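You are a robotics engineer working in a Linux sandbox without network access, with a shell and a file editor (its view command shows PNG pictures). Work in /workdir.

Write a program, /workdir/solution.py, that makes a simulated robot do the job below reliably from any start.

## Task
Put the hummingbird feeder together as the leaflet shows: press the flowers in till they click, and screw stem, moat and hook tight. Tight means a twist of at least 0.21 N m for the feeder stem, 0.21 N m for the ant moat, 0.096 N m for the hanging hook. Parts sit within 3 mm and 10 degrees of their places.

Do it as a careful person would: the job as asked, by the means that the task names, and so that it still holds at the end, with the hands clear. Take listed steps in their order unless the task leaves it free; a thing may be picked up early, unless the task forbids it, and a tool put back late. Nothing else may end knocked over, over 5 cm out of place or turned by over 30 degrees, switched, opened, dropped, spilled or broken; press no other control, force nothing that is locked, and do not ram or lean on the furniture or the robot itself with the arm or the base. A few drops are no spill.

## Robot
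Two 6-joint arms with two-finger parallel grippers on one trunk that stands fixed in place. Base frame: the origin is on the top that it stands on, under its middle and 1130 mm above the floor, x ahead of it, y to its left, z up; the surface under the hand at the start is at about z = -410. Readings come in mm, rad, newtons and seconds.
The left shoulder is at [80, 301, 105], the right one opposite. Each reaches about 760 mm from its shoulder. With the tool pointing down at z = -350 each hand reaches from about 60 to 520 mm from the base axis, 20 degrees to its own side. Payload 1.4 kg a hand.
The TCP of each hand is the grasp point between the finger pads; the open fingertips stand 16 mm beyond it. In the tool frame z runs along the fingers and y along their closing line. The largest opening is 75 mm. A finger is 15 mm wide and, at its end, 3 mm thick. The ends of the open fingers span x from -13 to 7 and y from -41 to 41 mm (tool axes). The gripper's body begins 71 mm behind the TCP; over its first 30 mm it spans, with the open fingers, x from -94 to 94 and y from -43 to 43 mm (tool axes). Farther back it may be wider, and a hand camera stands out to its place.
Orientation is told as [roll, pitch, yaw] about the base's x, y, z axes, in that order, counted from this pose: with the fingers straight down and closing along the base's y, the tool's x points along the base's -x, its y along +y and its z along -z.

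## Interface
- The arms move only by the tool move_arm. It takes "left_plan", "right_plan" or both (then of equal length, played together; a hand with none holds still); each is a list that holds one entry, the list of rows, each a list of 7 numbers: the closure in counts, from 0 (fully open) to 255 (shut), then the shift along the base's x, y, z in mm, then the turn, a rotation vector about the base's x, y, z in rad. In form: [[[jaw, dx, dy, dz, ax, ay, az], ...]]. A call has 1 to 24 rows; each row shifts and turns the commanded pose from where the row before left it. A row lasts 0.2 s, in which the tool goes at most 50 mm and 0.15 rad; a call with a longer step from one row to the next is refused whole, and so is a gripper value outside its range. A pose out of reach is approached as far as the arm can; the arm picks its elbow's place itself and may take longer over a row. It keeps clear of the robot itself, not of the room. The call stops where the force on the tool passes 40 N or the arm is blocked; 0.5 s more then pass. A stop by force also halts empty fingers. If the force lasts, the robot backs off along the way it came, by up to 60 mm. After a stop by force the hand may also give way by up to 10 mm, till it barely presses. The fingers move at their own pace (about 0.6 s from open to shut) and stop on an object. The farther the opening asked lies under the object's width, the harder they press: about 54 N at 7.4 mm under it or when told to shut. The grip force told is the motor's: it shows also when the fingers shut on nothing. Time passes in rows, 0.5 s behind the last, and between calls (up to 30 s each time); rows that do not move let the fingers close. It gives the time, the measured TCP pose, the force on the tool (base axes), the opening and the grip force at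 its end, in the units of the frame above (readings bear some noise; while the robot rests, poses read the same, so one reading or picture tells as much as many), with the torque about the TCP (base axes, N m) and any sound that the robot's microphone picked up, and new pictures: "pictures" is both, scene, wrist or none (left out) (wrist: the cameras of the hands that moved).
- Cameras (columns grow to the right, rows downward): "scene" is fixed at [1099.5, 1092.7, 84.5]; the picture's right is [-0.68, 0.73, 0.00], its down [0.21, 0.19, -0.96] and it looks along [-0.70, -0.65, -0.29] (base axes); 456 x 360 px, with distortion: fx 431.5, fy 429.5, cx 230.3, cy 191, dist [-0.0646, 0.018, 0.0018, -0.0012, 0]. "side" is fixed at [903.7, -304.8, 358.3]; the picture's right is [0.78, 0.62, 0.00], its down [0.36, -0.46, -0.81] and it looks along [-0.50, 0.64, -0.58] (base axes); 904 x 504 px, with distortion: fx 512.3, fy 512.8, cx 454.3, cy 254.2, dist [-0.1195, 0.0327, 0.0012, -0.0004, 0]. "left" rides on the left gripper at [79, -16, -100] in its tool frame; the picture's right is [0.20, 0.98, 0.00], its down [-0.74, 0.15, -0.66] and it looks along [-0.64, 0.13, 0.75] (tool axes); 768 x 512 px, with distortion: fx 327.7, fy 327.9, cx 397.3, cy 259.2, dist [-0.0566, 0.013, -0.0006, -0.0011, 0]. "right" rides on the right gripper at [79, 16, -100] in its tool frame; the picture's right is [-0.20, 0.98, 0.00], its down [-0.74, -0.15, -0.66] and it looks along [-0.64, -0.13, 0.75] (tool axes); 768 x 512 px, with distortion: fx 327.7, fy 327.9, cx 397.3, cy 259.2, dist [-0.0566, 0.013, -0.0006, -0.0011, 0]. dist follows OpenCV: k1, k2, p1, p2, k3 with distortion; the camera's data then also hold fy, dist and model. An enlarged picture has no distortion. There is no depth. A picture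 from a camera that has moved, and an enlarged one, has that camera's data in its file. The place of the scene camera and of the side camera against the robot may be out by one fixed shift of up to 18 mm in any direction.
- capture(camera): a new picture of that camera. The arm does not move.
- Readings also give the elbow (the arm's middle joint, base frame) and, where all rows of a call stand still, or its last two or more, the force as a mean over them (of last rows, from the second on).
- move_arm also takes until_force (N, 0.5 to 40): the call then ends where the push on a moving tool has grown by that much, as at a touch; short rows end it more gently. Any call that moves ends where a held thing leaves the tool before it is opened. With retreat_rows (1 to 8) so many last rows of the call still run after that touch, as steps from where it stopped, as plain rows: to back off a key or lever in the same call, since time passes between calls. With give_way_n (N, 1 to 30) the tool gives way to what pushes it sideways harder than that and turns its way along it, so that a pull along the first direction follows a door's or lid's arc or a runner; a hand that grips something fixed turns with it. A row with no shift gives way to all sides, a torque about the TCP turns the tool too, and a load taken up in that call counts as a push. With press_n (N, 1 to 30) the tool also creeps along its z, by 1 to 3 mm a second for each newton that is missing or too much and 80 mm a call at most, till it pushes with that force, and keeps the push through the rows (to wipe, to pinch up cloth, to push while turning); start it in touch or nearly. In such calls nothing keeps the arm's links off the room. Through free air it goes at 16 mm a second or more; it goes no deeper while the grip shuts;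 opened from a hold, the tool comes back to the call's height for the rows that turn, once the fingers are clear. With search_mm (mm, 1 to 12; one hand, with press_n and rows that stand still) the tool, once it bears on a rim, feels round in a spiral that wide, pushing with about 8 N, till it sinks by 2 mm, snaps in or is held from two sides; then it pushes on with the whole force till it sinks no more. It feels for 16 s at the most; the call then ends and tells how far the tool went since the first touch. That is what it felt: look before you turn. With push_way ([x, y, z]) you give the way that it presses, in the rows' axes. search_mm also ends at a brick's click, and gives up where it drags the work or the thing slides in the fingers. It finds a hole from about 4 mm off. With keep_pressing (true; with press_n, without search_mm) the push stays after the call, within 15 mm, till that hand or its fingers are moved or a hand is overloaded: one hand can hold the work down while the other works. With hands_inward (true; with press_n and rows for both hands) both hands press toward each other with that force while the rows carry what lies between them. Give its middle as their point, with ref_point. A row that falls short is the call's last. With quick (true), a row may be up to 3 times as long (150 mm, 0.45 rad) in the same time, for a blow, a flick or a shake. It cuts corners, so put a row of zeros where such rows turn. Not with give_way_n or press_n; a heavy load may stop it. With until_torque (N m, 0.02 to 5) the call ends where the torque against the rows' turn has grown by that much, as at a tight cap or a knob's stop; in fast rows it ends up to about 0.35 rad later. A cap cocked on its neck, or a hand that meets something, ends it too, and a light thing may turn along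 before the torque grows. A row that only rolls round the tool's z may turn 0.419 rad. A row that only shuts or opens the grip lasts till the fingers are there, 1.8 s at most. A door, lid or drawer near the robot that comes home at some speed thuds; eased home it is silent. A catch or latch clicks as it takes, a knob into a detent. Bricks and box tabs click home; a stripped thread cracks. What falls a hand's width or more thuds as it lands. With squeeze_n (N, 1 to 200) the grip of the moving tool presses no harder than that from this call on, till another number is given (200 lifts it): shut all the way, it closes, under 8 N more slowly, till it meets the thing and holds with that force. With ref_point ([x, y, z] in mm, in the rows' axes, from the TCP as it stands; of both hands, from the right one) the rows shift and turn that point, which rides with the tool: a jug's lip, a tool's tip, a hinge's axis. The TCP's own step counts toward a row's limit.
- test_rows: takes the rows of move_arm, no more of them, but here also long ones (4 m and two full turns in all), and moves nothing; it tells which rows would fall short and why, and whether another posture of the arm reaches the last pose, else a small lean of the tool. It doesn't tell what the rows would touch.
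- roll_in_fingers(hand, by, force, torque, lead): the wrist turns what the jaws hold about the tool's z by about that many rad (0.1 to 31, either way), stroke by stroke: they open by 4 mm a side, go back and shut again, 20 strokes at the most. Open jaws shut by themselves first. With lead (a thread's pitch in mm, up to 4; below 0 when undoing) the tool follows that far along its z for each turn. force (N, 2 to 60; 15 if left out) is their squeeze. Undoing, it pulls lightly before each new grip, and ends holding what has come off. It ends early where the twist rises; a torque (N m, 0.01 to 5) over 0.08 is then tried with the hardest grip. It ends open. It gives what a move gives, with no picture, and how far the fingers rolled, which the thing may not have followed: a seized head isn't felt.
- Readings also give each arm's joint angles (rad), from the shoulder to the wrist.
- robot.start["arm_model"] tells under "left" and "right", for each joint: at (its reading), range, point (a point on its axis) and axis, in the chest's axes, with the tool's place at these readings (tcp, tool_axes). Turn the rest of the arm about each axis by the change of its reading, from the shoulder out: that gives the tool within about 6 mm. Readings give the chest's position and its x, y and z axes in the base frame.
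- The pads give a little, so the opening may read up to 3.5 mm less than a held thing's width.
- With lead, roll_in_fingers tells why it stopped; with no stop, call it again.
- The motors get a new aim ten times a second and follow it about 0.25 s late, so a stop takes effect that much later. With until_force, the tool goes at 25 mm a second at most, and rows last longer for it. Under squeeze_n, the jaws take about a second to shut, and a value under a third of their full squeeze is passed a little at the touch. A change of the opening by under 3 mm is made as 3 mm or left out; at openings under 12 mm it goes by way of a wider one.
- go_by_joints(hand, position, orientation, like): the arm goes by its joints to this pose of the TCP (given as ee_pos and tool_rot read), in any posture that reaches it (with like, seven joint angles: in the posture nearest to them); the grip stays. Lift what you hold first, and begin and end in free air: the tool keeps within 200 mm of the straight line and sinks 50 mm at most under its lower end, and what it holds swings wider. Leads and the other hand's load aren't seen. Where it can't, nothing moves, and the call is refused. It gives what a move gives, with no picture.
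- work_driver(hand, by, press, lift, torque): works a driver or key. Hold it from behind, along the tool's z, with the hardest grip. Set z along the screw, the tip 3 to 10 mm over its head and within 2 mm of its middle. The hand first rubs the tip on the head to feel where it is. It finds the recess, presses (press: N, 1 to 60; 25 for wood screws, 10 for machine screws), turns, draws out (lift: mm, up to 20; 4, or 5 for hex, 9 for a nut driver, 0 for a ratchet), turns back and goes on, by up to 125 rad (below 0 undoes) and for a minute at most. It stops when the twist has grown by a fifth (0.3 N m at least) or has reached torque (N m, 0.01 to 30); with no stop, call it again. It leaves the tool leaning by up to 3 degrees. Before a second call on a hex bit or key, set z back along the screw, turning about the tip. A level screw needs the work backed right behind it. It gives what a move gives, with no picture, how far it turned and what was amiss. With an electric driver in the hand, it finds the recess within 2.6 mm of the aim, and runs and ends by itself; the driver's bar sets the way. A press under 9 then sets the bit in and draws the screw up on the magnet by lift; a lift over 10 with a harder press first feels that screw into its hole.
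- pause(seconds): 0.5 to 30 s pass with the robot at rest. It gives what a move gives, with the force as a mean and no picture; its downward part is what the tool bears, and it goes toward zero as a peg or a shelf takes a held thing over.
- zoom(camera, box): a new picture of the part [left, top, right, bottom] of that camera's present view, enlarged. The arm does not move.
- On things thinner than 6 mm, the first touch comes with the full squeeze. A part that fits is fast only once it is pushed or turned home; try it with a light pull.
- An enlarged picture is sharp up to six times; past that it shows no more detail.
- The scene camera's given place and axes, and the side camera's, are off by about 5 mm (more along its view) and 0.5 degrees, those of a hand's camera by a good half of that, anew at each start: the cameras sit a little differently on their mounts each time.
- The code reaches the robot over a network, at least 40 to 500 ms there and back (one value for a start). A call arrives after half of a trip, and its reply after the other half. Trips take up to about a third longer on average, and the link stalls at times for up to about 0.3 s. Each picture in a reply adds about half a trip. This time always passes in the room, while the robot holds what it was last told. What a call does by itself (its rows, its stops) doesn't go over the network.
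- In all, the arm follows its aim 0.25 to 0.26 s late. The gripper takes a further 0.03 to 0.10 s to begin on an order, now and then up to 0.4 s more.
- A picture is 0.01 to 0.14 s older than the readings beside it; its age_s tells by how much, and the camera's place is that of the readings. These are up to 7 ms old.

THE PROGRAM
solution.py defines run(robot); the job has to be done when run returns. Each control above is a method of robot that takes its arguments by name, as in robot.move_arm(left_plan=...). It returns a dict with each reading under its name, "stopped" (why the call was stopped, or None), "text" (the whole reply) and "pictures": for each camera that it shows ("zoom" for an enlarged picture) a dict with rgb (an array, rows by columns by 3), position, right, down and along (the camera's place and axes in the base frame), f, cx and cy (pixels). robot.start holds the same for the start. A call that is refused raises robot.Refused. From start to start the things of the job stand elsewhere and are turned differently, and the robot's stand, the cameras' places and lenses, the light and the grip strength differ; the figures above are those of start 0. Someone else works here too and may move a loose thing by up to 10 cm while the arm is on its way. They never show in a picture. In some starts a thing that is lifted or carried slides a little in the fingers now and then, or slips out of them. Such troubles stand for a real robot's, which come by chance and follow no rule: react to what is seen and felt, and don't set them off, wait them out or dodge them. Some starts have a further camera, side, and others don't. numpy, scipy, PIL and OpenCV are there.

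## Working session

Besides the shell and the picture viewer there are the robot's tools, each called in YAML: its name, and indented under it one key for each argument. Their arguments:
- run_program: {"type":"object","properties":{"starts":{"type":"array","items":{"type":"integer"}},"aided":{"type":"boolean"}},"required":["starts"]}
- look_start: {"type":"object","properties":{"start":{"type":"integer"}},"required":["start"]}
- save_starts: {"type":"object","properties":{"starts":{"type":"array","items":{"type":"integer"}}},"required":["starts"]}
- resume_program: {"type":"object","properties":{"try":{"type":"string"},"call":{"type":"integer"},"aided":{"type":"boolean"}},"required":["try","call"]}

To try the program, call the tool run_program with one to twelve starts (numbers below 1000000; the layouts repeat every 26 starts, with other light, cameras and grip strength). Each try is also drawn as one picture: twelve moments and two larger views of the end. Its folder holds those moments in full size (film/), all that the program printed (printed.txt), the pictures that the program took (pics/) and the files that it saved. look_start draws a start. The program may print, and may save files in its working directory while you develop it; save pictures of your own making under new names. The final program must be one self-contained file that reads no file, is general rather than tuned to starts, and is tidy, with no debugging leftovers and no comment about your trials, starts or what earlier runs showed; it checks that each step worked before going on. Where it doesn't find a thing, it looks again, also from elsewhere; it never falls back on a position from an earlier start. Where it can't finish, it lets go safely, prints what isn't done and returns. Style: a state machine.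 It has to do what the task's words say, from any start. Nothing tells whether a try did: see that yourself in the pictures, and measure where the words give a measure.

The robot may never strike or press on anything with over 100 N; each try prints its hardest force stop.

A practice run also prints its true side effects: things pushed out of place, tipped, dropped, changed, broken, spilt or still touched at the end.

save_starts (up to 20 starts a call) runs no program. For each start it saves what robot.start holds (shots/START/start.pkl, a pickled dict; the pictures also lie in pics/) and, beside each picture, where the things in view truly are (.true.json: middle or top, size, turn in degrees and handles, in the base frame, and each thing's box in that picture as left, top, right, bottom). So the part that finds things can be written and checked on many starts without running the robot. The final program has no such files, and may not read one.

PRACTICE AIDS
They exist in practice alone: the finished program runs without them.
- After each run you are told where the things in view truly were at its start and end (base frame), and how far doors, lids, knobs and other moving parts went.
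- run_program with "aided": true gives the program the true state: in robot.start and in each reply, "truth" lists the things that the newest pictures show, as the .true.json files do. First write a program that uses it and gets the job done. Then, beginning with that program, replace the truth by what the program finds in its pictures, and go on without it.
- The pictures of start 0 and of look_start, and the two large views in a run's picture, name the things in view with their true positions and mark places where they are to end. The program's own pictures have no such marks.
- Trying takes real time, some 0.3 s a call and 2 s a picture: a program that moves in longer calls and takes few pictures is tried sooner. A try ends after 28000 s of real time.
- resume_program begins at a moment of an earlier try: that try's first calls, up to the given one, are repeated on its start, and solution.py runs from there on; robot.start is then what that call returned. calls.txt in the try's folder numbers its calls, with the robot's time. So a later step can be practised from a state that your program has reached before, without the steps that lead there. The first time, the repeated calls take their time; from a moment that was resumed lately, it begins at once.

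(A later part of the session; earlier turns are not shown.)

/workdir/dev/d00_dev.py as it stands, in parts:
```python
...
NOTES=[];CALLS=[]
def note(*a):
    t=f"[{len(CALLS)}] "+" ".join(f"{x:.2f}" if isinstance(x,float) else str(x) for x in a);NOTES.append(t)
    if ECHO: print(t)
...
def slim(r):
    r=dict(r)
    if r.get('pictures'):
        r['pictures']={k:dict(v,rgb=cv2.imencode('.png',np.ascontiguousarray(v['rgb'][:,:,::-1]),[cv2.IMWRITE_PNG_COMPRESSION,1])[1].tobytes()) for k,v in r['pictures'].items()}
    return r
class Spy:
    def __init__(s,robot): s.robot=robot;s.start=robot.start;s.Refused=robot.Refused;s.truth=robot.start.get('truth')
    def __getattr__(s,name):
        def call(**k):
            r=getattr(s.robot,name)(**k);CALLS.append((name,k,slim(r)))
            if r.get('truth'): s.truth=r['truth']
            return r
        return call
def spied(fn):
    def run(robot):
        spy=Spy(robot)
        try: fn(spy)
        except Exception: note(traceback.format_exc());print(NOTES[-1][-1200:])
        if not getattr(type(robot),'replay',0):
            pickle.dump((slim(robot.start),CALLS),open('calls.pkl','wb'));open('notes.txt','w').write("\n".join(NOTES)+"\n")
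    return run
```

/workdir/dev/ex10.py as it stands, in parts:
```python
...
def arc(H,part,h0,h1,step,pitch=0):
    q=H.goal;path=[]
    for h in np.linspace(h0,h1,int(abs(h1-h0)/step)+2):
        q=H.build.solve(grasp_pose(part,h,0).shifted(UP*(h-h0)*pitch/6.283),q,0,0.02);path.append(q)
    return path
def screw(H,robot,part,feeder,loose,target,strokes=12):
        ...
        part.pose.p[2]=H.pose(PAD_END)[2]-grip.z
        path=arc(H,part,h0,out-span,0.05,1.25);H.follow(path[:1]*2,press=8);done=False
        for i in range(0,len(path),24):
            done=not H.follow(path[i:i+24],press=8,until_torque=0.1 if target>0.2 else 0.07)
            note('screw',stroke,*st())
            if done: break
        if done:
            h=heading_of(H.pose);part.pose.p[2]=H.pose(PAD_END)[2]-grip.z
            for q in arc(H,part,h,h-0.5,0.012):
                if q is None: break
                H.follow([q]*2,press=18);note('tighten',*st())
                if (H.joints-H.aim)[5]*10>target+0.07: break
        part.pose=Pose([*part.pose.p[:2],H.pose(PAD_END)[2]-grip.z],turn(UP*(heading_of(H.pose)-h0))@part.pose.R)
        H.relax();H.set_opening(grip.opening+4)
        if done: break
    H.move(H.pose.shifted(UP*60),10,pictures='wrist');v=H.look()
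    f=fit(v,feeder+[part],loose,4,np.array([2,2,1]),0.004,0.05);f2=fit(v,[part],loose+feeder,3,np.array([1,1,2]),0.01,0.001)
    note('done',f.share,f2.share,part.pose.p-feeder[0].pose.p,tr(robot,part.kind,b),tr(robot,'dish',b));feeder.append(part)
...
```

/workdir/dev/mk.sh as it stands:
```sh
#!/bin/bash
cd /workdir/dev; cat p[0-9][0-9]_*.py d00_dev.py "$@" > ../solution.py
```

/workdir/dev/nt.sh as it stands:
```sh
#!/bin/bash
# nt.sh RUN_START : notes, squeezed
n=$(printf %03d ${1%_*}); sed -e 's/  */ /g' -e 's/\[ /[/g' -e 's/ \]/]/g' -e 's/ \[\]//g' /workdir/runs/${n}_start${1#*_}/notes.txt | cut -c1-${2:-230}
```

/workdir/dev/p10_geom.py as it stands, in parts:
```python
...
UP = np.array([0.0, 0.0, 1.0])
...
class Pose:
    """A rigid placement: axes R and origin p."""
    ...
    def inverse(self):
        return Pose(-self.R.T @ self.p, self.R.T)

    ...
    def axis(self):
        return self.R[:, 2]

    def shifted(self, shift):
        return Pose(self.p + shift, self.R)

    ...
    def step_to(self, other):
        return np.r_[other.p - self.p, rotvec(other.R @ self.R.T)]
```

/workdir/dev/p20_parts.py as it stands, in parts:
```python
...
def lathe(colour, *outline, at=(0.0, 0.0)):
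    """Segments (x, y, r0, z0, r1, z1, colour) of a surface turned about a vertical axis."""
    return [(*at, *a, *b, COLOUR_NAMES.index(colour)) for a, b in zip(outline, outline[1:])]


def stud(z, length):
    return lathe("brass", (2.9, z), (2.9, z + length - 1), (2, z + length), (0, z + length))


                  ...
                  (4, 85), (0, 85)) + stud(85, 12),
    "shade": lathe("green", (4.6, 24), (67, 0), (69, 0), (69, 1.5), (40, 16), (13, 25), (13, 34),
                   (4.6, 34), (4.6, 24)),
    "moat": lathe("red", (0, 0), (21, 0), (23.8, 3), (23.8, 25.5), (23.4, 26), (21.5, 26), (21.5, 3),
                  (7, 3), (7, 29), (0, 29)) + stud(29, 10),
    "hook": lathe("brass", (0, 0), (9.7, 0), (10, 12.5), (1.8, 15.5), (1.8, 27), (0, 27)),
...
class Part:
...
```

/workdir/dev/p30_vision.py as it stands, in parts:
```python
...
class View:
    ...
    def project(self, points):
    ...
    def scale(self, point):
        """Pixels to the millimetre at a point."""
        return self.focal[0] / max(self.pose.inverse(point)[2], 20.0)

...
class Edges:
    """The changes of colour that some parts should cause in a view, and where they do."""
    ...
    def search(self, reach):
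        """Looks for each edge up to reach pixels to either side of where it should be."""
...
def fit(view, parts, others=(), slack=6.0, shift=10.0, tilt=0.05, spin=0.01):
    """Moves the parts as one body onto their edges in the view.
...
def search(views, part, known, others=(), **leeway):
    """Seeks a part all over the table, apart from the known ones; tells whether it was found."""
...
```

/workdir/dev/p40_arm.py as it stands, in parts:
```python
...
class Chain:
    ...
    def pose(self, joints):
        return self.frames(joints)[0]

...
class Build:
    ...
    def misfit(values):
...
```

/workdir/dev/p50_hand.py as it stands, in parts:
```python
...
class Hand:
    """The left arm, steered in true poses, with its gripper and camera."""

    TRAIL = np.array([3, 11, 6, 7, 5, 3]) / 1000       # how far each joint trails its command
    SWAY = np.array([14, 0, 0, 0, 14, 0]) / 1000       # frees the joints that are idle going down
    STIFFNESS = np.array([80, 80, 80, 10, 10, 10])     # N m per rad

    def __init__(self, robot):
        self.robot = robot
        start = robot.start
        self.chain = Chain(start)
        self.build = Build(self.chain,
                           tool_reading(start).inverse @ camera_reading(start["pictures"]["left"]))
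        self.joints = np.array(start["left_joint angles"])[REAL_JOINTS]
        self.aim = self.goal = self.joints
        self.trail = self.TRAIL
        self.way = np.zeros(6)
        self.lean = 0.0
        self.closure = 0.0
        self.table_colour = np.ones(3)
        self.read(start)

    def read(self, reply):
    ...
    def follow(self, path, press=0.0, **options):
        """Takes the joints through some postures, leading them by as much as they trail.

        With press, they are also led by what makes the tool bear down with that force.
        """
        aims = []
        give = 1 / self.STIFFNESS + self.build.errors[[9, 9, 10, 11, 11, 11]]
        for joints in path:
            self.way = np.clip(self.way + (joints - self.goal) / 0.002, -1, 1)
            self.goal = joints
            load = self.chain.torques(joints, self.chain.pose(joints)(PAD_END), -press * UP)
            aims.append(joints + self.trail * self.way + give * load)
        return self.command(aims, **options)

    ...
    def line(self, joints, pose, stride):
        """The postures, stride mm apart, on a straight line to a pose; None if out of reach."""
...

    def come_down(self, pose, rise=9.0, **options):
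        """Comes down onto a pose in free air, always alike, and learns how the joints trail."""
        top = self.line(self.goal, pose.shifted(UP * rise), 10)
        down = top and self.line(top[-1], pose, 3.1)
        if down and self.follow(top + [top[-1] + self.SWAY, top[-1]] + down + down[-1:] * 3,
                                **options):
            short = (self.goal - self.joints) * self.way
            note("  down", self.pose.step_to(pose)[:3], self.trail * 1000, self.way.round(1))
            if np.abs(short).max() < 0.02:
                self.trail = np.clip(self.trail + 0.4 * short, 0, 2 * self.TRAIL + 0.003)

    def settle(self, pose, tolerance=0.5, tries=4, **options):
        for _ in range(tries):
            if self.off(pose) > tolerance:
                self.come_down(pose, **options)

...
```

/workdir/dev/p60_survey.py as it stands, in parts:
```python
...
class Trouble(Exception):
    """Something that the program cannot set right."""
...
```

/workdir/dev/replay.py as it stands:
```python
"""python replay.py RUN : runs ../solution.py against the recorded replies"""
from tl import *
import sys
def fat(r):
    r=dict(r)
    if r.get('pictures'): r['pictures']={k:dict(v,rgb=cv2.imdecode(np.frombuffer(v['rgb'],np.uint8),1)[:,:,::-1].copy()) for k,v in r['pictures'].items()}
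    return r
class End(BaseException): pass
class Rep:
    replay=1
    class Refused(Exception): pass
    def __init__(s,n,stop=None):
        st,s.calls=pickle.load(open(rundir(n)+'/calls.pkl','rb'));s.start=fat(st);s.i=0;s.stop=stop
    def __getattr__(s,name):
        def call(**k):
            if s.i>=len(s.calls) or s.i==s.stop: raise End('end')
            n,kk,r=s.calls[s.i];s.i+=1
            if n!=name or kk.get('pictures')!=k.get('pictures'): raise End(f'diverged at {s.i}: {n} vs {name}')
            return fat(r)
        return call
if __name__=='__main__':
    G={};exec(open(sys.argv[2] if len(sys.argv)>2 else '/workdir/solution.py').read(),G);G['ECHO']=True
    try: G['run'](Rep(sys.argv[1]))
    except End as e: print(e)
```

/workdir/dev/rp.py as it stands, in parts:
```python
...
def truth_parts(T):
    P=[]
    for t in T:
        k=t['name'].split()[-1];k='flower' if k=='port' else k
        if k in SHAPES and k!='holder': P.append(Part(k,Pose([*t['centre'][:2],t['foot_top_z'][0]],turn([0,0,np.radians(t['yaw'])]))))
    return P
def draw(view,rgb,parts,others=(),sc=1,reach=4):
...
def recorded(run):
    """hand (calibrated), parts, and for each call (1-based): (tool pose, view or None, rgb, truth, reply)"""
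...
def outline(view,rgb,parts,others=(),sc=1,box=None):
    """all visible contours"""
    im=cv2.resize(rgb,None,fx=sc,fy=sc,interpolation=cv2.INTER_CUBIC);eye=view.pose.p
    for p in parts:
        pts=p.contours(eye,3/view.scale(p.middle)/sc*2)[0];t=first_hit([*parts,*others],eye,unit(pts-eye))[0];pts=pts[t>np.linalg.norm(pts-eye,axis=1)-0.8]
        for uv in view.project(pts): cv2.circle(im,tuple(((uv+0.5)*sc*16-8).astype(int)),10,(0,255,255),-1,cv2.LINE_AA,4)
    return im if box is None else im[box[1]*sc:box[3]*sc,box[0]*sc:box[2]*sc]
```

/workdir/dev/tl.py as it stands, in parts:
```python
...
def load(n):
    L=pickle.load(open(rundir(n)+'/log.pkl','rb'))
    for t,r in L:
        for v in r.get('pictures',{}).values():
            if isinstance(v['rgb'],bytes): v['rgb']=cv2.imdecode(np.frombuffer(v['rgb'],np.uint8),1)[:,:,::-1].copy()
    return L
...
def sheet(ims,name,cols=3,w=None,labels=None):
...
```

```bash
cd /workdir/dev; python - <<'E'
s=open('d00_dev.py').read()
s=s.replace('''    def __init__(s,robot): s.robot=robot;s.start=robot.start;s.Refused=robot.Refused;s.truth=robot.start.get('truth')
''','''    def __init__(s,robot):
        s.robot=robot;s.start=robot.start;s.Refused=robot.Refused;s.old=[]
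        if RESUME and not getattr(type(robot),'replay',0):
            st,calls=pickle.load(open('/workdir/runs/%s/calls.pkl'%RESUME[0],'rb'));s.start=fatten(st);s.old=calls[:RESUME[1]]
        s.truth=s.start.get('truth')
''')
s=s.replace('''            r=getattr(s.robot,name)(**k);CALLS''','''            if len(CALLS)<len(s.old):
                n,kk,r=s.old[len(CALLS)];r=fatten(r)
                if n!=name or kk!=k: NOTES.append('[%d] DIFFERS'%len(CALLS))
                k=kk
            else: r=getattr(s.robot,name)(**k)
            CALLS''')
s=s.replace("class Spy:","""RESUME=None
def fatten(r):
    r=dict(r)
    if r.get('pictures'): r['pictures']={k:dict(v,rgb=cv2.imdecode(np.frombuffer(v['rgb'],np.uint8),1)[:,:,::-1].copy()) for k,v in r['pictures'].items()}
    return r
class Spy:""")
s=s.replace("slim(robot.start)","slim(spy.start)")
open('d00_dev.py','w').write(s)
e=open('ex10.py').read()
e=e.replace('''            for q in arc(H,part,h,h-0.5,0.012):
                if q is None: break
                H.follow([q]*2,press=18);note('tighten',*st())
                if (H.joints-H.aim)[5]*10>target+0.07: break
''','''            for i,q in enumerate(arc(H,part,h,h-1.6,0.035)):
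                if q is None: break
                H.follow([q]*4,press=18 if i<16 else 30);note('tighten',*st()[3:])
            raise Trouble('end')
''')
open('ex11.py','w').write("RESUME=('018_start0',208)\n"+e)
E
./mk.sh exh.py ex11.py; sed -n '205,210p' ../runs/018_start0/calls.txt | cut -c1-150
```

```text
205 488.0 s move_arm
206 489.2 s move_arm
207 495.9 s move_arm
208 500.1 s move_arm
209 501.2 s move_arm
210 502.3 s move_arm
```

resume_program:
  try: "018_start0"
  call: 208
  aided: true

```text
start 0: the program ran to its end; ended at 595 s after 47 calls; force stops 0; side effects: feeder stem is still touched; picture: runs/019_start0/film.png
truly, at the start (base frame, mm): nectar dish middle [343.0, 367.0, -379.0], turned 89.0 degrees; perch ring middle [258.0, 118.0, -404.0], turned 116.0 degrees; insect guard middle [495.0, 176.0, -402.0], turned 92.0 degrees; feeder cover middle [308.0, 529.0, -398.0], turned 86.0 degrees; sun shade middle [368.0, 720.0, -393.0], turned 60.0 degrees; flower port middle [476.0, 516.0, -394.0], turned 97.0 degrees; flower port middle [471.0, 552.0, -394.0], turned 97.0 degrees; flower port middle [466.0, 587.0, -394.0], turned 97.0 degrees; flower port middle [436.0, 511.0, -394.0], turned 97.0 degrees; flower port middle [431.0, 546.0, -394.0], turned 97.0 degrees; flower port middle [427.0, 582.0, -394.0], turned 97.0 degrees; feeder stem middle [470.0, 305.0, -361.0], turned 86.0 degrees; ant moat middle [458.0, 17.0, -390.0], turned 87.0 degrees; hanging hook middle [521.0, 389.0, -381.0], turned 82.0 degrees
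truly, at the end (base frame, mm): nectar dish middle [346.0, 356.0, -379.0], turned 29.0 degrees; perch ring middle [346.0, 356.0, -387.0], turned 145.0 degrees; insect guard middle [346.0, 356.0, -392.0], turned 60.0 degrees; feeder cover middle [346.0, 355.0, -370.0], turned -4.0 degrees; sun shade middle [368.0, 720.0, -393.0], turned 60.0 degrees; flower port middle [476.0, 516.0, -394.0], turned 97.0 degrees; flower port middle [471.0, 552.0, -394.0], turned 97.0 degrees; flower port middle [466.0, 587.0, -394.0], turned 97.0 degrees; flower port middle [436.0, 511.0, -394.0], turned 97.0 degrees; flower port middle [431.0, 546.0, -394.0], turned 97.0 degrees; flower port middle [427.0, 582.0, -394.0], turned 97.0 degrees; feeder stem middle [346.0, 356.0, -310.0], turned 19.0 degrees; ant moat middle [458.0, 17.0, -390.0], turned 87.0 degrees; hanging hook middle [521.0, 389.0, -381.0], turned 82.0 degrees; flower holder middle [451.0, 549.0, -403.0], turned 97.0 degrees; leaflet middle [101.0, 489.0, -277.0], turned 87.0 degrees
[255] Traceback (most recent call last):
  File "solution.py", line 1116, in run
    try: fn(spy)
         ~~^^^^^
  File "solution.py", line 1259, in run
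    if kind!='shade': feeder.pop();screw(H,robot,part,feeder,loose,0.2 if kind=='hook' else 0.35)
                                   ~~~~~^^^^^^^^^^^^^^^^^^^^^^^^^^^^^^^^^^^^^^^^^^^^^^^^^^^^^^^^^
  File "solution.py", line 1234, in screw
    raise Trouble('end')
<run_path>.Trouble: end
```

```bash
cd /workdir/dev; ./nt.sh 19_0 200 | grep -c DIFF; ./nt.sh 19_0 200 | grep tighten | sed -e 's/tighten //' -e 's/ z52..149//' -e 's/z0\.\.62 //' -e 's/T([0-9]* [0-9]* /T(/' -e 's/ t0//g'
```

```text
0
[209] [-1.5 0.9 20.] -0.03 lag 7 q6 -0.08 T(y98) T(339 364 y86)
[210] [-1.1 0.8 21.1] 0.14 lag -24 q6 -0.09 T(y97) T(339 364 y86)
[211] [-0.8 0.1 20.5] 0.14 lag -33 q6 -0.11 T(y96) T(339 364 y86)
[212] [-0.4 -0.4 19.7] 0.17 lag -35 q6 -0.14 T(y94) T(339 364 y86)
[213] [0.8 0.5 19.7] 0.14 lag -35 q6 -0.17 T(y92) T(339 364 y86)
[214] [0. 0.4 21.9] 0.28 lag -40 q6 -0.20 T(y91) T(339 364 y85)
[215] [-0.3 -0.3 20.] 0.27 lag -40 q6 -0.23 T(y89) T(339 364 y85)
[216] [-0.2 0.9 19.1] 0.28 lag -45 q6 -0.25 T(y87) T(339 364 y85)
[217] [0.2 0. 19.1] 0.25 lag -48 q6 -0.28 T(y86) T(339 364 y85)
[218] [-0.3 0. 17.] 0.25 lag -44 q6 -0.31 T(y85) T(340 364 y84)
[219] [0.6 -1.2 18.8] 0.25 lag -44 q6 -0.34 T(y85) T(340 364 y84)
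[220] [0.1 -0.3 16.5] 0.30 lag -48 q6 -0.37 T(y83) T(340 364 y83)
[221] [1. -0.3 16.6] 0.26 lag -43 q6 -0.40 T(y81) T(340 364 y81)
[222] [-0.3 0.8 15.6] 0.25 lag -46 q6 -0.43 T(y79) T(341 364 y79)
[223] [-0.6 0.1 15.9] 0.32 lag -44 q6 -0.46 T(y77) T(341 364 y77)
[224] [0.8 0.1 16.6] 0.24 lag -44 q6 -0.49 T(y75) T(341 364 y75)
[225] [-0.5 -0.8 28.1] 0.33 lag -52 q6 -0.52 T(y74) T(342 364 y75)
[226] [-0.5 0.2 28.] 0.35 lag -55 q6 -0.55 T(y73) T(342 364 y75)
[227] [-1.5 0.2 27.5] 0.38 lag -56 q6 -0.58 T(y71) T(342 363 y74)
[228] [-1.1 0.2 27.6] 0.41 lag -61 q6 -0.60 T(y69) T(342 363 y74)
[229] [-0.2 0.5 26.9] 0.39 lag -59 q6 -0.64 T(y68) T(342 364 y73)
[230] [0.3 0.6 26.6] 0.40 lag -62 q6 -0.66 T(y66) T(342 363 y72)
[231] [-0.3 0.8 26.9] 0.43 lag -58 q6 -0.70 T(y64) T(343 363 y70)
[232] [-0.6 0. 27.6] 0.39 lag -57 q6 -0.73 T(y62) T(344 362 y68)
[233] [-0.4 0.5 28.] 0.42 lag -62 q6 -0.76 T(y61) T(344 362 y67)
[234] [-1.7 -0.3 27.] 0.43 lag -64 q6 -0.79 T(y59) T(344 362 y66)
[235] [-1. 0.2 27.9] 0.40 lag -58 q6 -0.82 T(y57) T(345 362 y64)
[236] [-1. 0. 27.7] 0.42 lag -64 q6 -0.85 T(y56) T(345 361 y63)
[237] [-0.1 1. 27.5] 0.41 lag -56 q6 -0.89 T(y54) T(346 361 y61)
[238] [0.1 0.6 28.8] 0.42 lag -60 q6 -0.92 T(y52) T(346 361 y59)
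[239] [0.8 0.2 26.8] 0.32 lag -51 q6 -0.96 T(y50) T(346 360 y57)
[240] [1.1 -1.4 27.8] 0.43 lag -58 q6 -0.98 T(y48) T(346 360 y56)
[241] [0.8 0.4 27.3] 0.36 lag -57 q6 -1.02 T(y46) T(346 359 y54)
[242] [-0.3 0.3 27.3] 0.44 lag -60 q6 -1.05 T(y45) T(347 359 y52)
[243] [0.7 0.1 27.2] 0.43 lag -61 q6 -1.08 T(y43) T(347 359 y51)
[244] [1.7 -0.2 28.1] 0.36 lag -59 q6 -1.11 T(y41) T(347 358 y49)
[245] [0. 0.1 26.1] 0.34 lag -53 q6 -1.15 T(y38) T(346 358 y47)
[246] [0.6 -1.1 26.3] 0.42 lag -61 q6 -1.18 T(y37) T(346 358 y45)
[247] [-0.5 0.1 27.7] 0.46 lag -61 q6 -1.21 T(y35) T(346 358 y44)
[248] [0.4 -0.1 27.4] 0.44 lag -60 q6 -1.25 T(y33) T(346 358 y42)
[249] [1.2 0.7 27.1] 0.45 lag -62 q6 -1.28 T(y31) T(346 357 y40)
[250] [0.6 -0.2 27.4] 0.45 lag -61 q6 -1.31 T(y29) T(347 357 y38)
[251] [0.7 0. 26.3] 0.43 lag -57 q6 -1.35 T(y27) T(346 357 y36)
[252] [0.8 -0.2 26.2] 0.42 lag -54 q6 -1.39 T(y25) T(346 356 y34)
[253] [-0.3 -0.1 25.6] 0.41 lag -57 q6 -1.42 T(y23) T(346 356 y32)
[254] [-0.1 0.1 27.1] 0.45 lag -62 q6 -1.45 T(y22) T(346 356 y31)
[255] [1.4 -1.2 25.3] 0.45 lag -57 q6 -1.49 T(y19) T(346 356 y29)
```

```bash
cd /workdir/dev
./nt.sh 18_0 200 | grep -E '^\[(2[3-4][0-9]|25[0-4]|26[0-9])\]' | grep -E ' down' | cut -c1-130
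cat > an29.py <<'E'
from rp import *
H,P,C,get=recorded('18_0');ims=[]
for kind,calls in (('shade',(230,232,239,240,242,243)),('moat',(262,264,271,272,274,275))):
  for c in calls:
    v,rgb,tool=get(c);T=truth_parts(C[c][3]);t=[x for x in C[c][3] if x['name'].endswith(kind)][0]
    p=Part(kind,Pose([*t['centre'][:2],np.mean(t['foot_top_z'])-Part(kind,Pose()).height/2]));others=[q for q in T if q.kind!=kind and q.kind!='flower']
    for s in (8,3,1.5): f=fit(v,[p],others,s,10,0.1,0.01)
    seat=tool.inverse@p.pose
    print(kind,c,round(f.share,2),p.pose.p,'axis',np.degrees(p.pose.axis[:2]),'true tilt',t['tilt'],t['foot_top_z'],'seat',seat.p,np.degrees(seat.axis[:2]),'tool',np.degrees(tool.axis[:2]))
    if c in (240,242,272,274): ims.append(draw(v,rgb,[p],others))
sheet(ims,'s1',2,700)
E
python an29.py | sed 's/  */ /g'
```

```text
[230] down [1.6 2.46 2.07] [9. 13.94 3.48 12.31 13. 5.66] [-1. 1. -1. -1. -1. -0.6]
[232] down [1.07 6.02 2.27] [9. 13.94 3.48 12.31 13. 5.66] [-1. 1. -1. 1. -1. -1.]
[233] down [2.14 1.11 1.13] [8.14 14.39 8.02 10.01 9.63 5.65] [-1. 1. -1. 1. -1. -1.]
[234] down [1.16 0.5 1.33] [6.44 13.98 8.67 8.52 7.07 5.49] [-1. 1. -1. 1. -1. -1.]
[235] down [0.74 0.86 -0.11] [5.48 15.48 15. 14.61 5.75 5.42] [-1. 1. -1. 1. -1. -1.]
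[236] down [2.73 3.26 2.2] [5. 17.85 15. 16.75 4.49 5.24] [-1. 1. -1. 1. -1. -1.]
[242] down [-2.04 2.31 2.01] [4.56 18.89 15. 17. 4. 5.08] [-1. 1. -1. -1. -1. 0.8]
[243] down [-2.4 -0.26 0.95] [6.37 14.56 12.25 14.46 4.7 1.46] [-1. 1. -1. -1. -1. 0.4]
[244] down [-2.67 -0.87 1.31] [6.1 12.67 8.74 14.64 4.19 0.53] [-1. 1. -1. -1. -1. -0.1]
[245] down [0.83 1.03 0.64] [5.61 9.57 6.37 10.02 4.73 0.82] [-1. 1. -1. -1. -1. -0.1]
[246] down [0.46 0.88 1.33] [6.3 8.67 6.18 10.63 4.59 1.12] [-1. 1. -1. -1. -1. -0.1]
[247] down [-1.67 -0.28 -3.11] [6.08 6.47 5.02 10.69 3.01 1.35] [-1. 1. -1. -1. -1. -0.1]
[252] down [-1.64 -0.41 1.31] [5.39 11.81 6.68 11.96 2.24 1.65] [-1. 1. -1. -1. -1. -0.5]
[253] down [0.13 -0.02 0.29] [4.97 9.16 4.23 10.04 2.23 2.65] [-1. 1. -1. -1. -1. -0.6]
[262] down [0.6 2.29 -0.35] [4.79 8.74 3.73 10.45 2.52 3.64] [-0.9 1. -1. -1. -1. -0.3]
[264] down [2.51 1.41 -0.38] [4.96 8.35 1.8 11.54 3.6 4.45] [-0.9 1. -1. 1. -1. -0.6]
[265] down [1.92 -1.03 -0.3] [4.97 9.59 3.58 10.57 2.85 5.16] [-0.9 1. -1. 1. -1. 0.1]
[266] down [0.76 0.91 -0.21] [4.78 11.8 7.98 10.71 1.92 5.06] [-0.9 1. -1. 1. -1. 0.1]
[267] down [1.07 0.22 0.74] [5.21 11.83 7.32 9.58 0.9 4.9] [-0.9 1. -1. 1. -1. 0.1]
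[268] down [-1.09 0.84 -0.76] [5.76 11.4 7.85 10.41 1.15 4.73] [-0.9 1. -1. 1. -1. 0.1]
[0] survey [1, 2, 4, 4, 4, 6, 2, 3, 4, 4, 6, 5, 6, 5, 2] 12 1.10
[0] survey [1, 2, 4, 4, 4, 6, 2, 3, 4, 5, 6, 5, 6, 5, 2] 12 0.84
shade 230 0.95 [ 367.45 717.46 -409.96] axis [0.63 1.04] true tilt 0 [-410.0, -376.0] seat [ 34.59 1.9 116.94] [-20.73 -0.52] tool [12.12 15.41]
shade 232 0.91 [ 367.19 717.44 -410.5 ] axis [0.75 1.69] true tilt 0 [-410.0, -376.0] seat [11.99 3.6 66.4 ] [-20.43 -0.05] tool [11.56 14.75]
shade 239 0.87 [ 365.06 714.71 -374.9 ] axis [0.49 1.35] true tilt 0 [-375.0, -340.0] seat [ 5.21 0.03 43.1 ] [-20.34 0.14] tool [11.5 15.19]
shade 240 0.81 [ 365.03 714.82 -374.7 ] axis [0.45 1.2 ] true tilt 0 [-375.0, -340.0] seat [ 5.08 0.12 42.94] [-20.21 0.08] tool [11.5 15.19]
shade 242 0.92 [ 342. 359.62 -240.28] axis [-1.76 -0.25] true tilt 3 [-244.0, -204.0] seat [ 4.48 0.05 43.15] [-18.65 0.09] tool [19.83 4.4 ]
shade 243 0.96 [ 342.05 361.73 -283.94] axis [-1.62 -0.14] true tilt 3 [-288.0, -248.0] seat [ 4.56 0.06 43.27] [-18.86 0.12] tool [19.88 4.42]
moat 262 0.84 [ 460.47 13.99 -410.16] axis [-0.36 -1.28] true tilt 0 [-410.0, -371.0] seat [ 33.19 2.94 103.77] [-20.04 -1.22] tool [ 15.99 -11.38]
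moat 264 0.85 [ 458.05 14.38 -407.04] axis [ 1.34 -1.27] true tilt 0 [-410.0, -371.0] seat [13.55 2.05 48.97] [-21.08 -0.4 ] tool [ 15.63 -11.43]
moat 271 0.86 [ 455.62 15.33 -372.07] axis [3.78 0.89] true tilt 0 [-376.0, -336.0] seat [ 5.19 -0.84 27.55] [-21.69 2.64] tool [ 15.62 -11.33]
moat 272 0.82 [ 456.16 16.24 -372.04] axis [ 3.03 -1.18] true tilt 0 [-376.0, -336.0] seat [ 5.25 0.22 27.49] [-22.24 0.52] tool [ 15.62 -11.33]
moat 274 0.94 [ 331.17 355.07 -240.25] axis [-1.86 -0.38] true tilt 3 [-241.0, -199.0] seat [ 4.9 -0.05 27.22] [-19.97 0.74] tool [21.17 5.01]
moat 275 0.89 [ 333.92 358.9 -259.72] axis [-3.43 -0.91] true tilt 3 [-260.0, -218.0] seat [ 4.24 0.13 28.07] [-18.53 0.33] tool [21.29 4.94]
```

View /workdir/pics/s1.png

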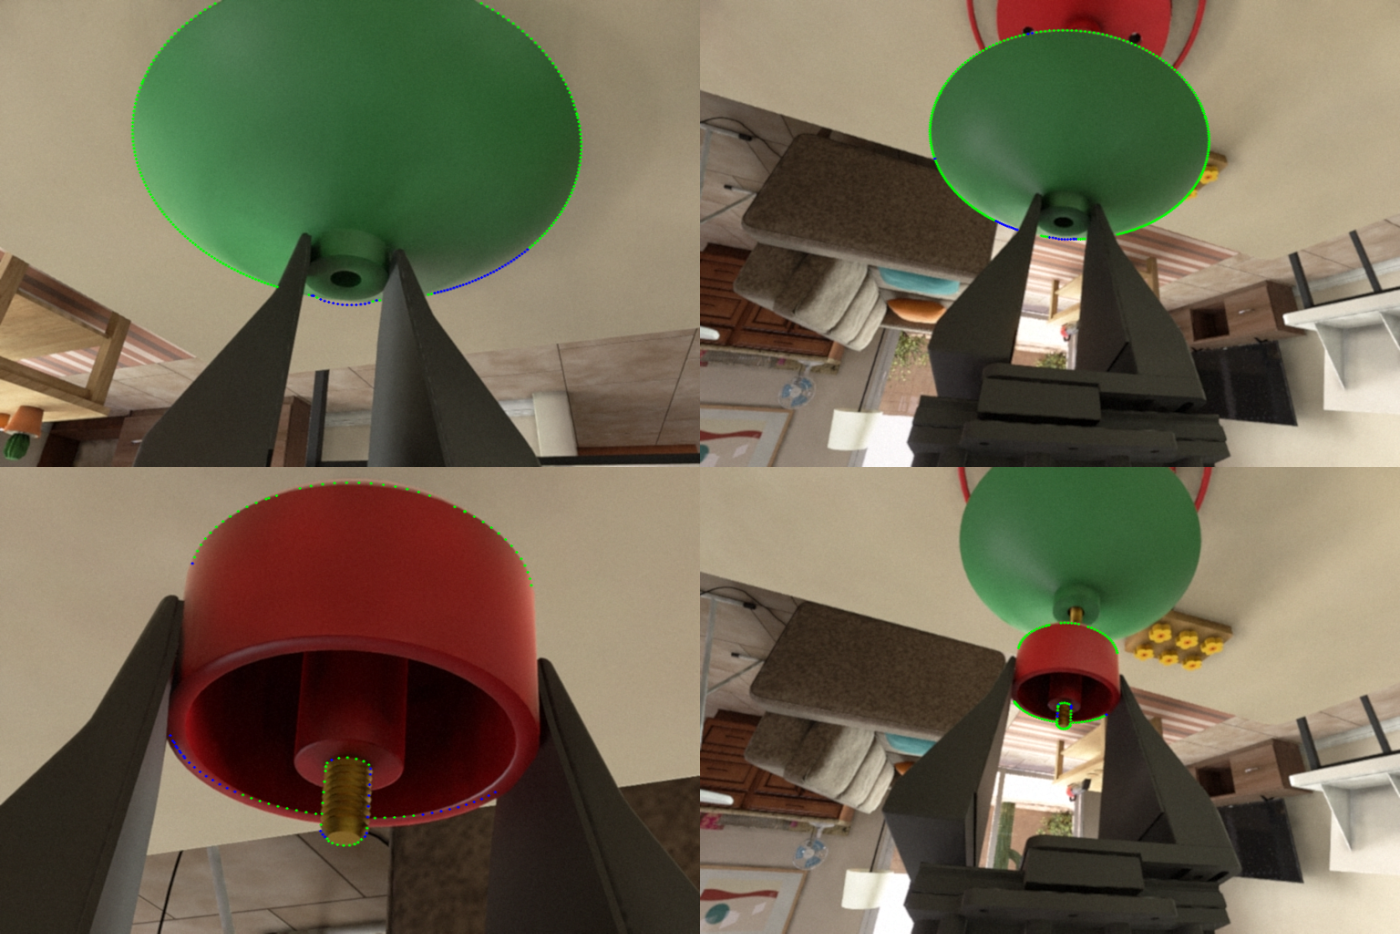

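```bash
cd /workdir/dev; cat > an30.py <<'E'
from rp import *
import rp
H,P,C,get=recorded('18_0');G=Part.__init__.__globals__
def score(kind,calls,shape,show=None):
    G['SHAPES'][kind]=np.array(shape);out=[];R=[];ims=[]
    for c in calls:
        v,rgb,tool=V[c];T=truth_parts(C[c][3]);t=[x for x in C[c][3] if x['name'].endswith(kind)][0]
        p=Part(kind,Pose([*t['centre'][:2],np.mean(t['foot_top_z'])-Part(kind,Pose()).height/2]));others=[q for q in T if q.kind!=kind and q.kind!='flower'];z=p.pose.p[2]
        for s in (8,3,1.5): f=fit(v,[p],others,s,10,0.015,0.01)
        e=Edges(v,[p],others,1.0);e.search(4);m=e.misfit(e.points)/v.scale(p.middle);R.append(np.sqrt(np.average(np.minimum(m**2,0.5),weights=e.weight)))
        out.append((p.pose.p[2]-z,f.share,np.degrees(np.linalg.norm(p.pose.axis[:2]))))
        if show and c in show:
            u=v.project(p.middle).astype(int);h=int(v.scale(p.middle)*p.size*1.1);sc=max(1,int(400/h));ims.append(outline(v,rgb,[p],others,sc,(max(0,u[0]-h),max(0,u[1]-h),u[0]+h,u[1]+h)))
    if show: sheet(ims,'s1',len(ims),500)
    out=np.array(out);return 'rms %.3f share %.2f tilt %.2f'%(np.mean(R),out[:,1].mean(),out[:,2].mean()),out[:,0].round(1)
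if __name__=='__main__':
  calls=(262,264,271,272,283,285,297,319);V={c:get(c) for c in calls}
  def moat(h=26,c=3,r=23.8,top=0.5): return lathe("red",(0,0),(r-c,0),(r,c+0.01),(r,h-top),(r-top,h),(21.5,h),(21.5,3),(7,3),(7,29),(0,29))+stud(29,10)
  for k in (dict(),dict(h=27),dict(h=28),dict(h=27,r=24),dict(h=27,r=24,c=1),dict(h=26,r=24,c=1),dict(h=27,r=24,c=2),dict(h=28,r=24,c=2),dict(h=28,r=24,c=4),dict(h=27,r=24,c=4)):
    print(k,*score('moat',calls,moat(**k)))
  print(score('moat',calls,moat(h=27,r=24,c=2),show=(264,272,297)))
E
python an30.py | sed 's/  */ /g'
```

```text
{} rms 0.304 share 0.88 tilt 0.77 [ 0. 2.9 3.6 2.5 -0.6 0.5 0.4 0.4]
{'h': 27} rms 0.312 share 0.85 tilt 1.64 [-1.6 1.5 1.6 -2.2 -1.9 -1. -0.9 -0.9]
{'h': 28} rms 0.330 share 0.82 tilt 2.24 [-3.5 -0.6 0.8 -3.6 -3.2 -2.7 -2.2 -2.2]
{'h': 27, 'r': 24} rms 0.317 share 0.86 tilt 1.62 [-2.5 0.9 0.9 0.6 -2.7 -2. -1.6 -1.6]
{'h': 27, 'r': 24, 'c': 1} rms 0.339 share 0.84 tilt 1.66 [-5.3 -0.8 1.3 -3.6 -4.9 -3.2 -2.8 -2.9]
{'h': 26, 'r': 24, 'c': 1} rms 0.333 share 0.86 tilt 0.97 [-3.4 0.5 2.3 -2.1 -3.4 -1.5 -1.4 -1.4]
{'h': 27, 'r': 24, 'c': 2} rms 0.323 share 0.85 tilt 1.70 [-3.8 -0. 1.7 -3.1 -3.7 -2.6 -2.2 -2.2]
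{'h': 28, 'r': 24, 'c': 2} rms 0.340 share 0.82 tilt 2.43 [-5.9 -1.9 -0.1 -4.7 -5.1 -4.5 -3.5 -3.6]
{'h': 28, 'r': 24, 'c': 4} rms 0.319 share 0.82 tilt 2.09 [-3.9 -0.6 0.6 -3.6 -3. -3.1 -2.2 -2.3]
{'h': 27, 'r': 24, 'c': 4} rms 0.305 share 0.85 tilt 1.45 [-1.2 1.5 1.6 1. -1.7 -1.5 -1. -1. ]
('rms 0.323 share 0.85 tilt 1.70', array([-3.8, -0. , 1.7, -3.1, -3.7, -2.6, -2.2, -2.2]))
```

View /workdir/pics/s1.png

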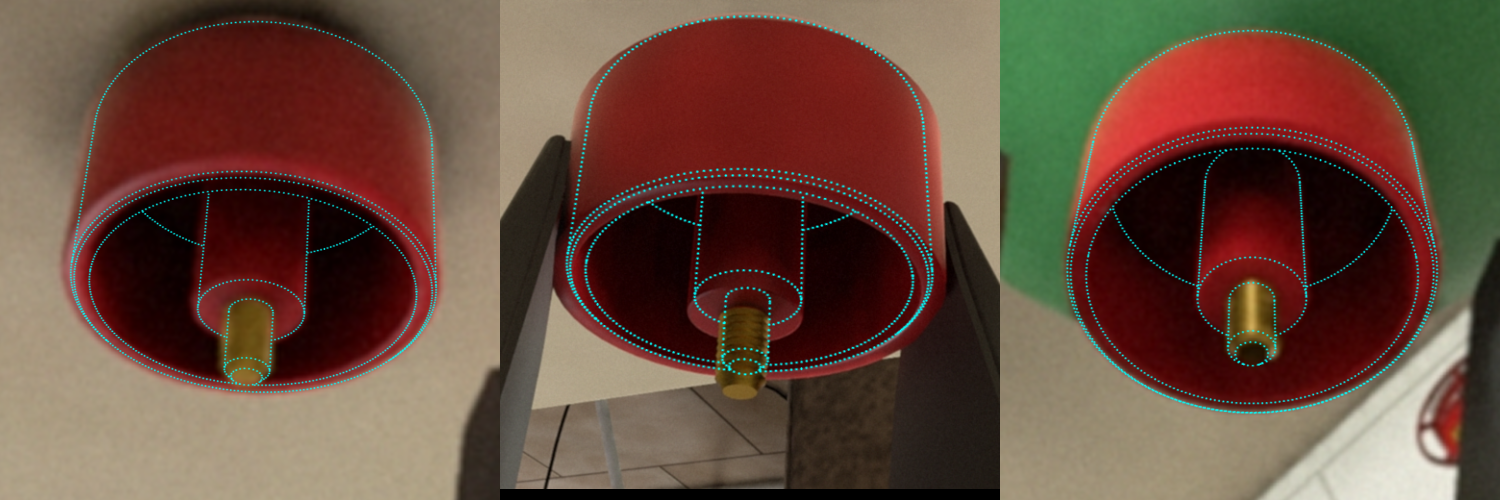

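```bash
cd /workdir/dev; cat > an31.py <<'E'
import an30
from an30 import *
calls=(262,264,271,272,283,285,297,319);an30.V={c:get(c) for c in calls}
def moat(h=26,c=3,r=23.8,top=0.5,cz=None): return lathe("red",(0,0),(r-c,0),(r,cz or c),(r,h-top),(r-top,h),(21.5,h),(21.5,3),(7,3),(7,29),(0,29))+stud(29,10)
for k in (dict(h=25,r=24,c=2),dict(h=25,r=24,c=3),dict(h=26,r=24,c=3,top=1),dict(h=26,r=24,c=2,top=1),dict(h=26,r=24,c=4,top=1),dict(h=26,r=24,c=2,cz=5,top=1),dict(h=26,r=24,c=1.5,cz=24,top=1)):
    print(k,*score('moat',calls,moat(**k)))
score('moat',calls,moat(h=26,r=24,c=3,top=1),show=(264,272,297));import shutil;shutil.copy('/workdir/pics/s1.png','/workdir/pics/s2.png')
print([(i+1,list(c[2]['pictures'])[0][0]) for i,c in enumerate(Rep('18_0').calls) if c[2].get('pictures') and 95<i<150])
E
python an31.py | sed 's/  */ /g'
```

```text
{'h': 25, 'r': 24, 'c': 2} rms 0.304 share 0.89 tilt 1.07 [-0.5 2.6 3.4 2.9 -1. 0.4 0.4 0.4]
{'h': 25, 'r': 24, 'c': 3} rms 0.294 share 0.89 tilt 1.09 [ 0.7 3.5 3.9 3.6 -0.2 0.8 0.9 0.9]
{'h': 26, 'r': 24, 'c': 3, 'top': 1} rms 0.301 share 0.88 tilt 0.81 [-0.1 2.8 3.6 2.6 -0.8 0.1 0.3 0.3]
{'h': 26, 'r': 24, 'c': 2, 'top': 1} rms 0.316 share 0.89 tilt 1.00 [-1.3 2. 3.1 2.5 -1.7 -0.3 -0.2 -0.2]
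{'h': 26, 'r': 24, 'c': 4, 'top': 1} rms 0.291 share 0.87 tilt 0.89 [ 1.1 3.7 3.5 2.6 -0.1 0.7 0.8 0.8]
{'h': 26, 'r': 24, 'c': 2, 'cz': 5, 'top': 1} rms 0.308 share 0.87 tilt 1.20 [ 0.9 2.7 3.3 2.8 -0.2 1.2 1.2 1.2]
{'h': 26, 'r': 24, 'c': 1.5, 'cz': 24, 'top': 1} rms 0.328 share 0.88 tilt 1.27 [ 0.5 2.3 2.2 2.2 -0.8 1.3 1. 0.9]
[(103, 'l'), (106, 'l'), (108, 'l'), (112, 'l'), (113, 'z'), (115, 'l'), (116, 'l'), (123, 'l'), (126, 'l'), (128, 'l'), (133, 'l'), (134, 'z'), (136, 'l'), (137, 'l'), (145, 'l'), (147, 'l')]
```

View /workdir/pics/s2.png

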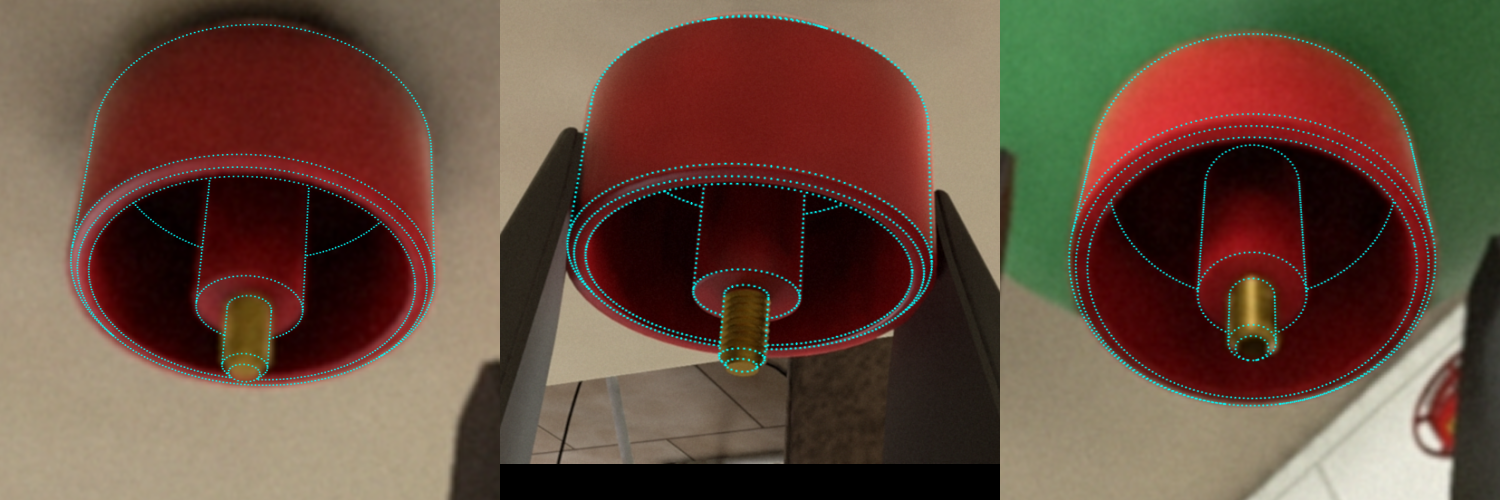

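```bash
cd /workdir/dev; python - <<'E'
s=open('p20_parts.py').read()
s=s.replace('''lathe("red", (0, 0), (21, 0), (23.8, 3), (23.8, 25.5), (23.4, 26), (21.5, 26), (21.5, 3),
                  (7, 3), (7, 29), (0, 29))''','''lathe("red", (0, 0), (21, 0), (24, 3), (24, 25), (23, 26), (21.5, 26), (21.5, 3), (7, 3),
                  (7, 29), (0, 29))''')
s=s.replace("(4.6, 24), (67, 0)","(4.6, 22), (67, 0)").replace("(4.6, 34), (4.6, 24))","(4.6, 34), (4.6, 22))")
open('p20_parts.py','w').write(s)
s=open('p50_hand.py').read()
s=s.replace('''    TRAIL = np.array([3, 11, 6, 7, 5, 3]) / 1000       # how far each joint trails its command
    SWAY = np.array([14, 0, 0, 0, 14, 0]) / 1000       # frees the joints that are idle going down
''','''    TRAIL = np.array([4, 12, 6.5, 7, 5, 4]) / 1000     # how far each joint trails its command
''')
s=s.replace("        self.trail = self.TRAIL\n        self.way = np.zeros(6)\n","        self.way = self.trim = np.zeros(6)\n")
s=s.replace("self.trail * self.way + give * load","self.TRAIL * self.way + self.trim + give * load")
i=s.index("    def come_down(");j=s.index("    def settle(")
s=s[:i]+'''    def come_down(self, pose, rise=9.0, **options):
        """Comes down onto a pose in free air, each joint from one side, and learns from the miss."""
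        top = self.line(self.goal, pose.shifted(UP * rise), 10)
        down = top and self.line(top[-1], pose, 3.1)
        if not down:
            return
        travel = down[-1] - top[-1]
        sway = np.where(travel > 0.001, -1, 1) * np.maximum(0, 0.008 - np.abs(travel))
        if self.follow(top + [top[-1] + sway, top[-1]] + down + down[-1:] * 3, **options):
            miss = self.goal - self.joints
            note("  down", self.pose.step_to(pose)[:3], (self.trim * 1000).round(), self.way.round(1))
            if np.abs(miss).max() < 0.025:
                self.trim = np.clip(self.trim + 0.45 * miss, -0.012, 0.012)

'''+s[j:]
open('p50_hand.py','w').write(s)
E
sed -n 1,30p an18.py | cut -c1-220; cat vt.py | head -20 | cut -c1-200
```

```text
from rp import *
import json,time
SEAT={'ring':17,'guard':10,'cover':28,'flower':26,'stem':52,'shade':103,'moat':137,'hook':166}
t0=time.time()
for s in range(26):
    S=pickle.load(open(f'/workdir/shots/{s}/start.pkl','rb'))
    class Rb: start=S
    H=Hand(Rb);T={}
    for f in glob.glob(f'/workdir/shots/{s}/pics/*.true.json'):
        for t in json.load(open(f))['things']: T[t['name'],tuple(t['centre'])]=t
    P=truth_parts(T.values());fixed=[Part('holder',Pose(p.pose.p-UP*5)) for p in P if p.kind=='flower'];dish=[p for p in P if p.kind=='dish'][0];out=[];nf=0
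    for kind in SEAT:
        for p in [p for p in P if p.kind==kind]:
            O=[q for q in P+fixed if q is not p and not(kind=='flower' and q.kind=='holder')]
            g=best_posture(H,Room(H,O,GRIPS[kind].opening),grasp_choices(H,p))
            place=dish.pose.shifted(UP*SEAT[kind]+(circle(40,0,6)[nf] if kind=='flower' else 0));nf+=kind=='flower'
            if g is None: out.append(kind[:2]+':NONE');p.pose=place;continue
            seat=g.inverse@p.pose;q=best_posture(H,Room(H,[o for o in O if not(kind=='flower' and o.kind=='cover')],GRIPS[kind].width+8),place_choices(H,seat,place))
            out.append(f"{kind[:2]}:{np.degrees(wrap(heading_of(g)-H.bearing(g.p))):.0f}/{np.degrees(np.arcsin(-g.R[2,0])):.0f}>"+('NONE' if q is None else f"{np.degrees(wrap(heading_of(q)-H.bearing(q.p))):.0f}"))
            p.pose=place
    print(s,*out)
print(time.time()-t0)
from tl import *
for f in ('p10_geom','p20_parts','p30_vision','p40_arm','p50_hand'): exec(open(f'/workdir/dev/{f}.py').read())
np.set_printoptions(precision=2,suppress=True,linewidth=170)
def campose(c):
    U,_,V=np.linalg.svd(np.array([c['right'],c['down'],c['along']]).T);return Pose(c['position'],U@V)
def toolpose(r,h='left'): return Pose(r[h+'_ee_pos'],Rotation.from_euler('xyz',r[h+'_tool_rot']).as_matrix()@DOWNWARD)
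def truth_parts(T):
    P=[]
    for t in T:
        k=t['name'].split()[-1];k='flower' if k=='port' else k
        if k in SHAPES: P.append(Part(k,Pose([*t['centre'][:2],t['foot_top_z'][0]],turn([0,0,np.radians(t['yaw'])]))))
    return P
def draw(view,rgb,parts,others=(),sc=1,reach=4):
    im=cv2.resize(rgb,None,fx=sc,fy=sc,interpolation=cv2.INTER_CUBIC)
    for p in parts:
        e=Edges(view,[p],[q for q in [*parts,*others] if q is not p],1.5)
        if len(e.points)<2: continue
        e.search(reach);m=e.misfit(e.points)
        for uv,f,d in zip(view.project(e.points),e.found,m):
            cv2.circle(im,tuple(((uv+0.5)*sc*16-8).astype(int)),14,(0,255,0) if f and abs(d)<1.5 else (0,0,255),-1,cv2.LINE_AA,4)
```

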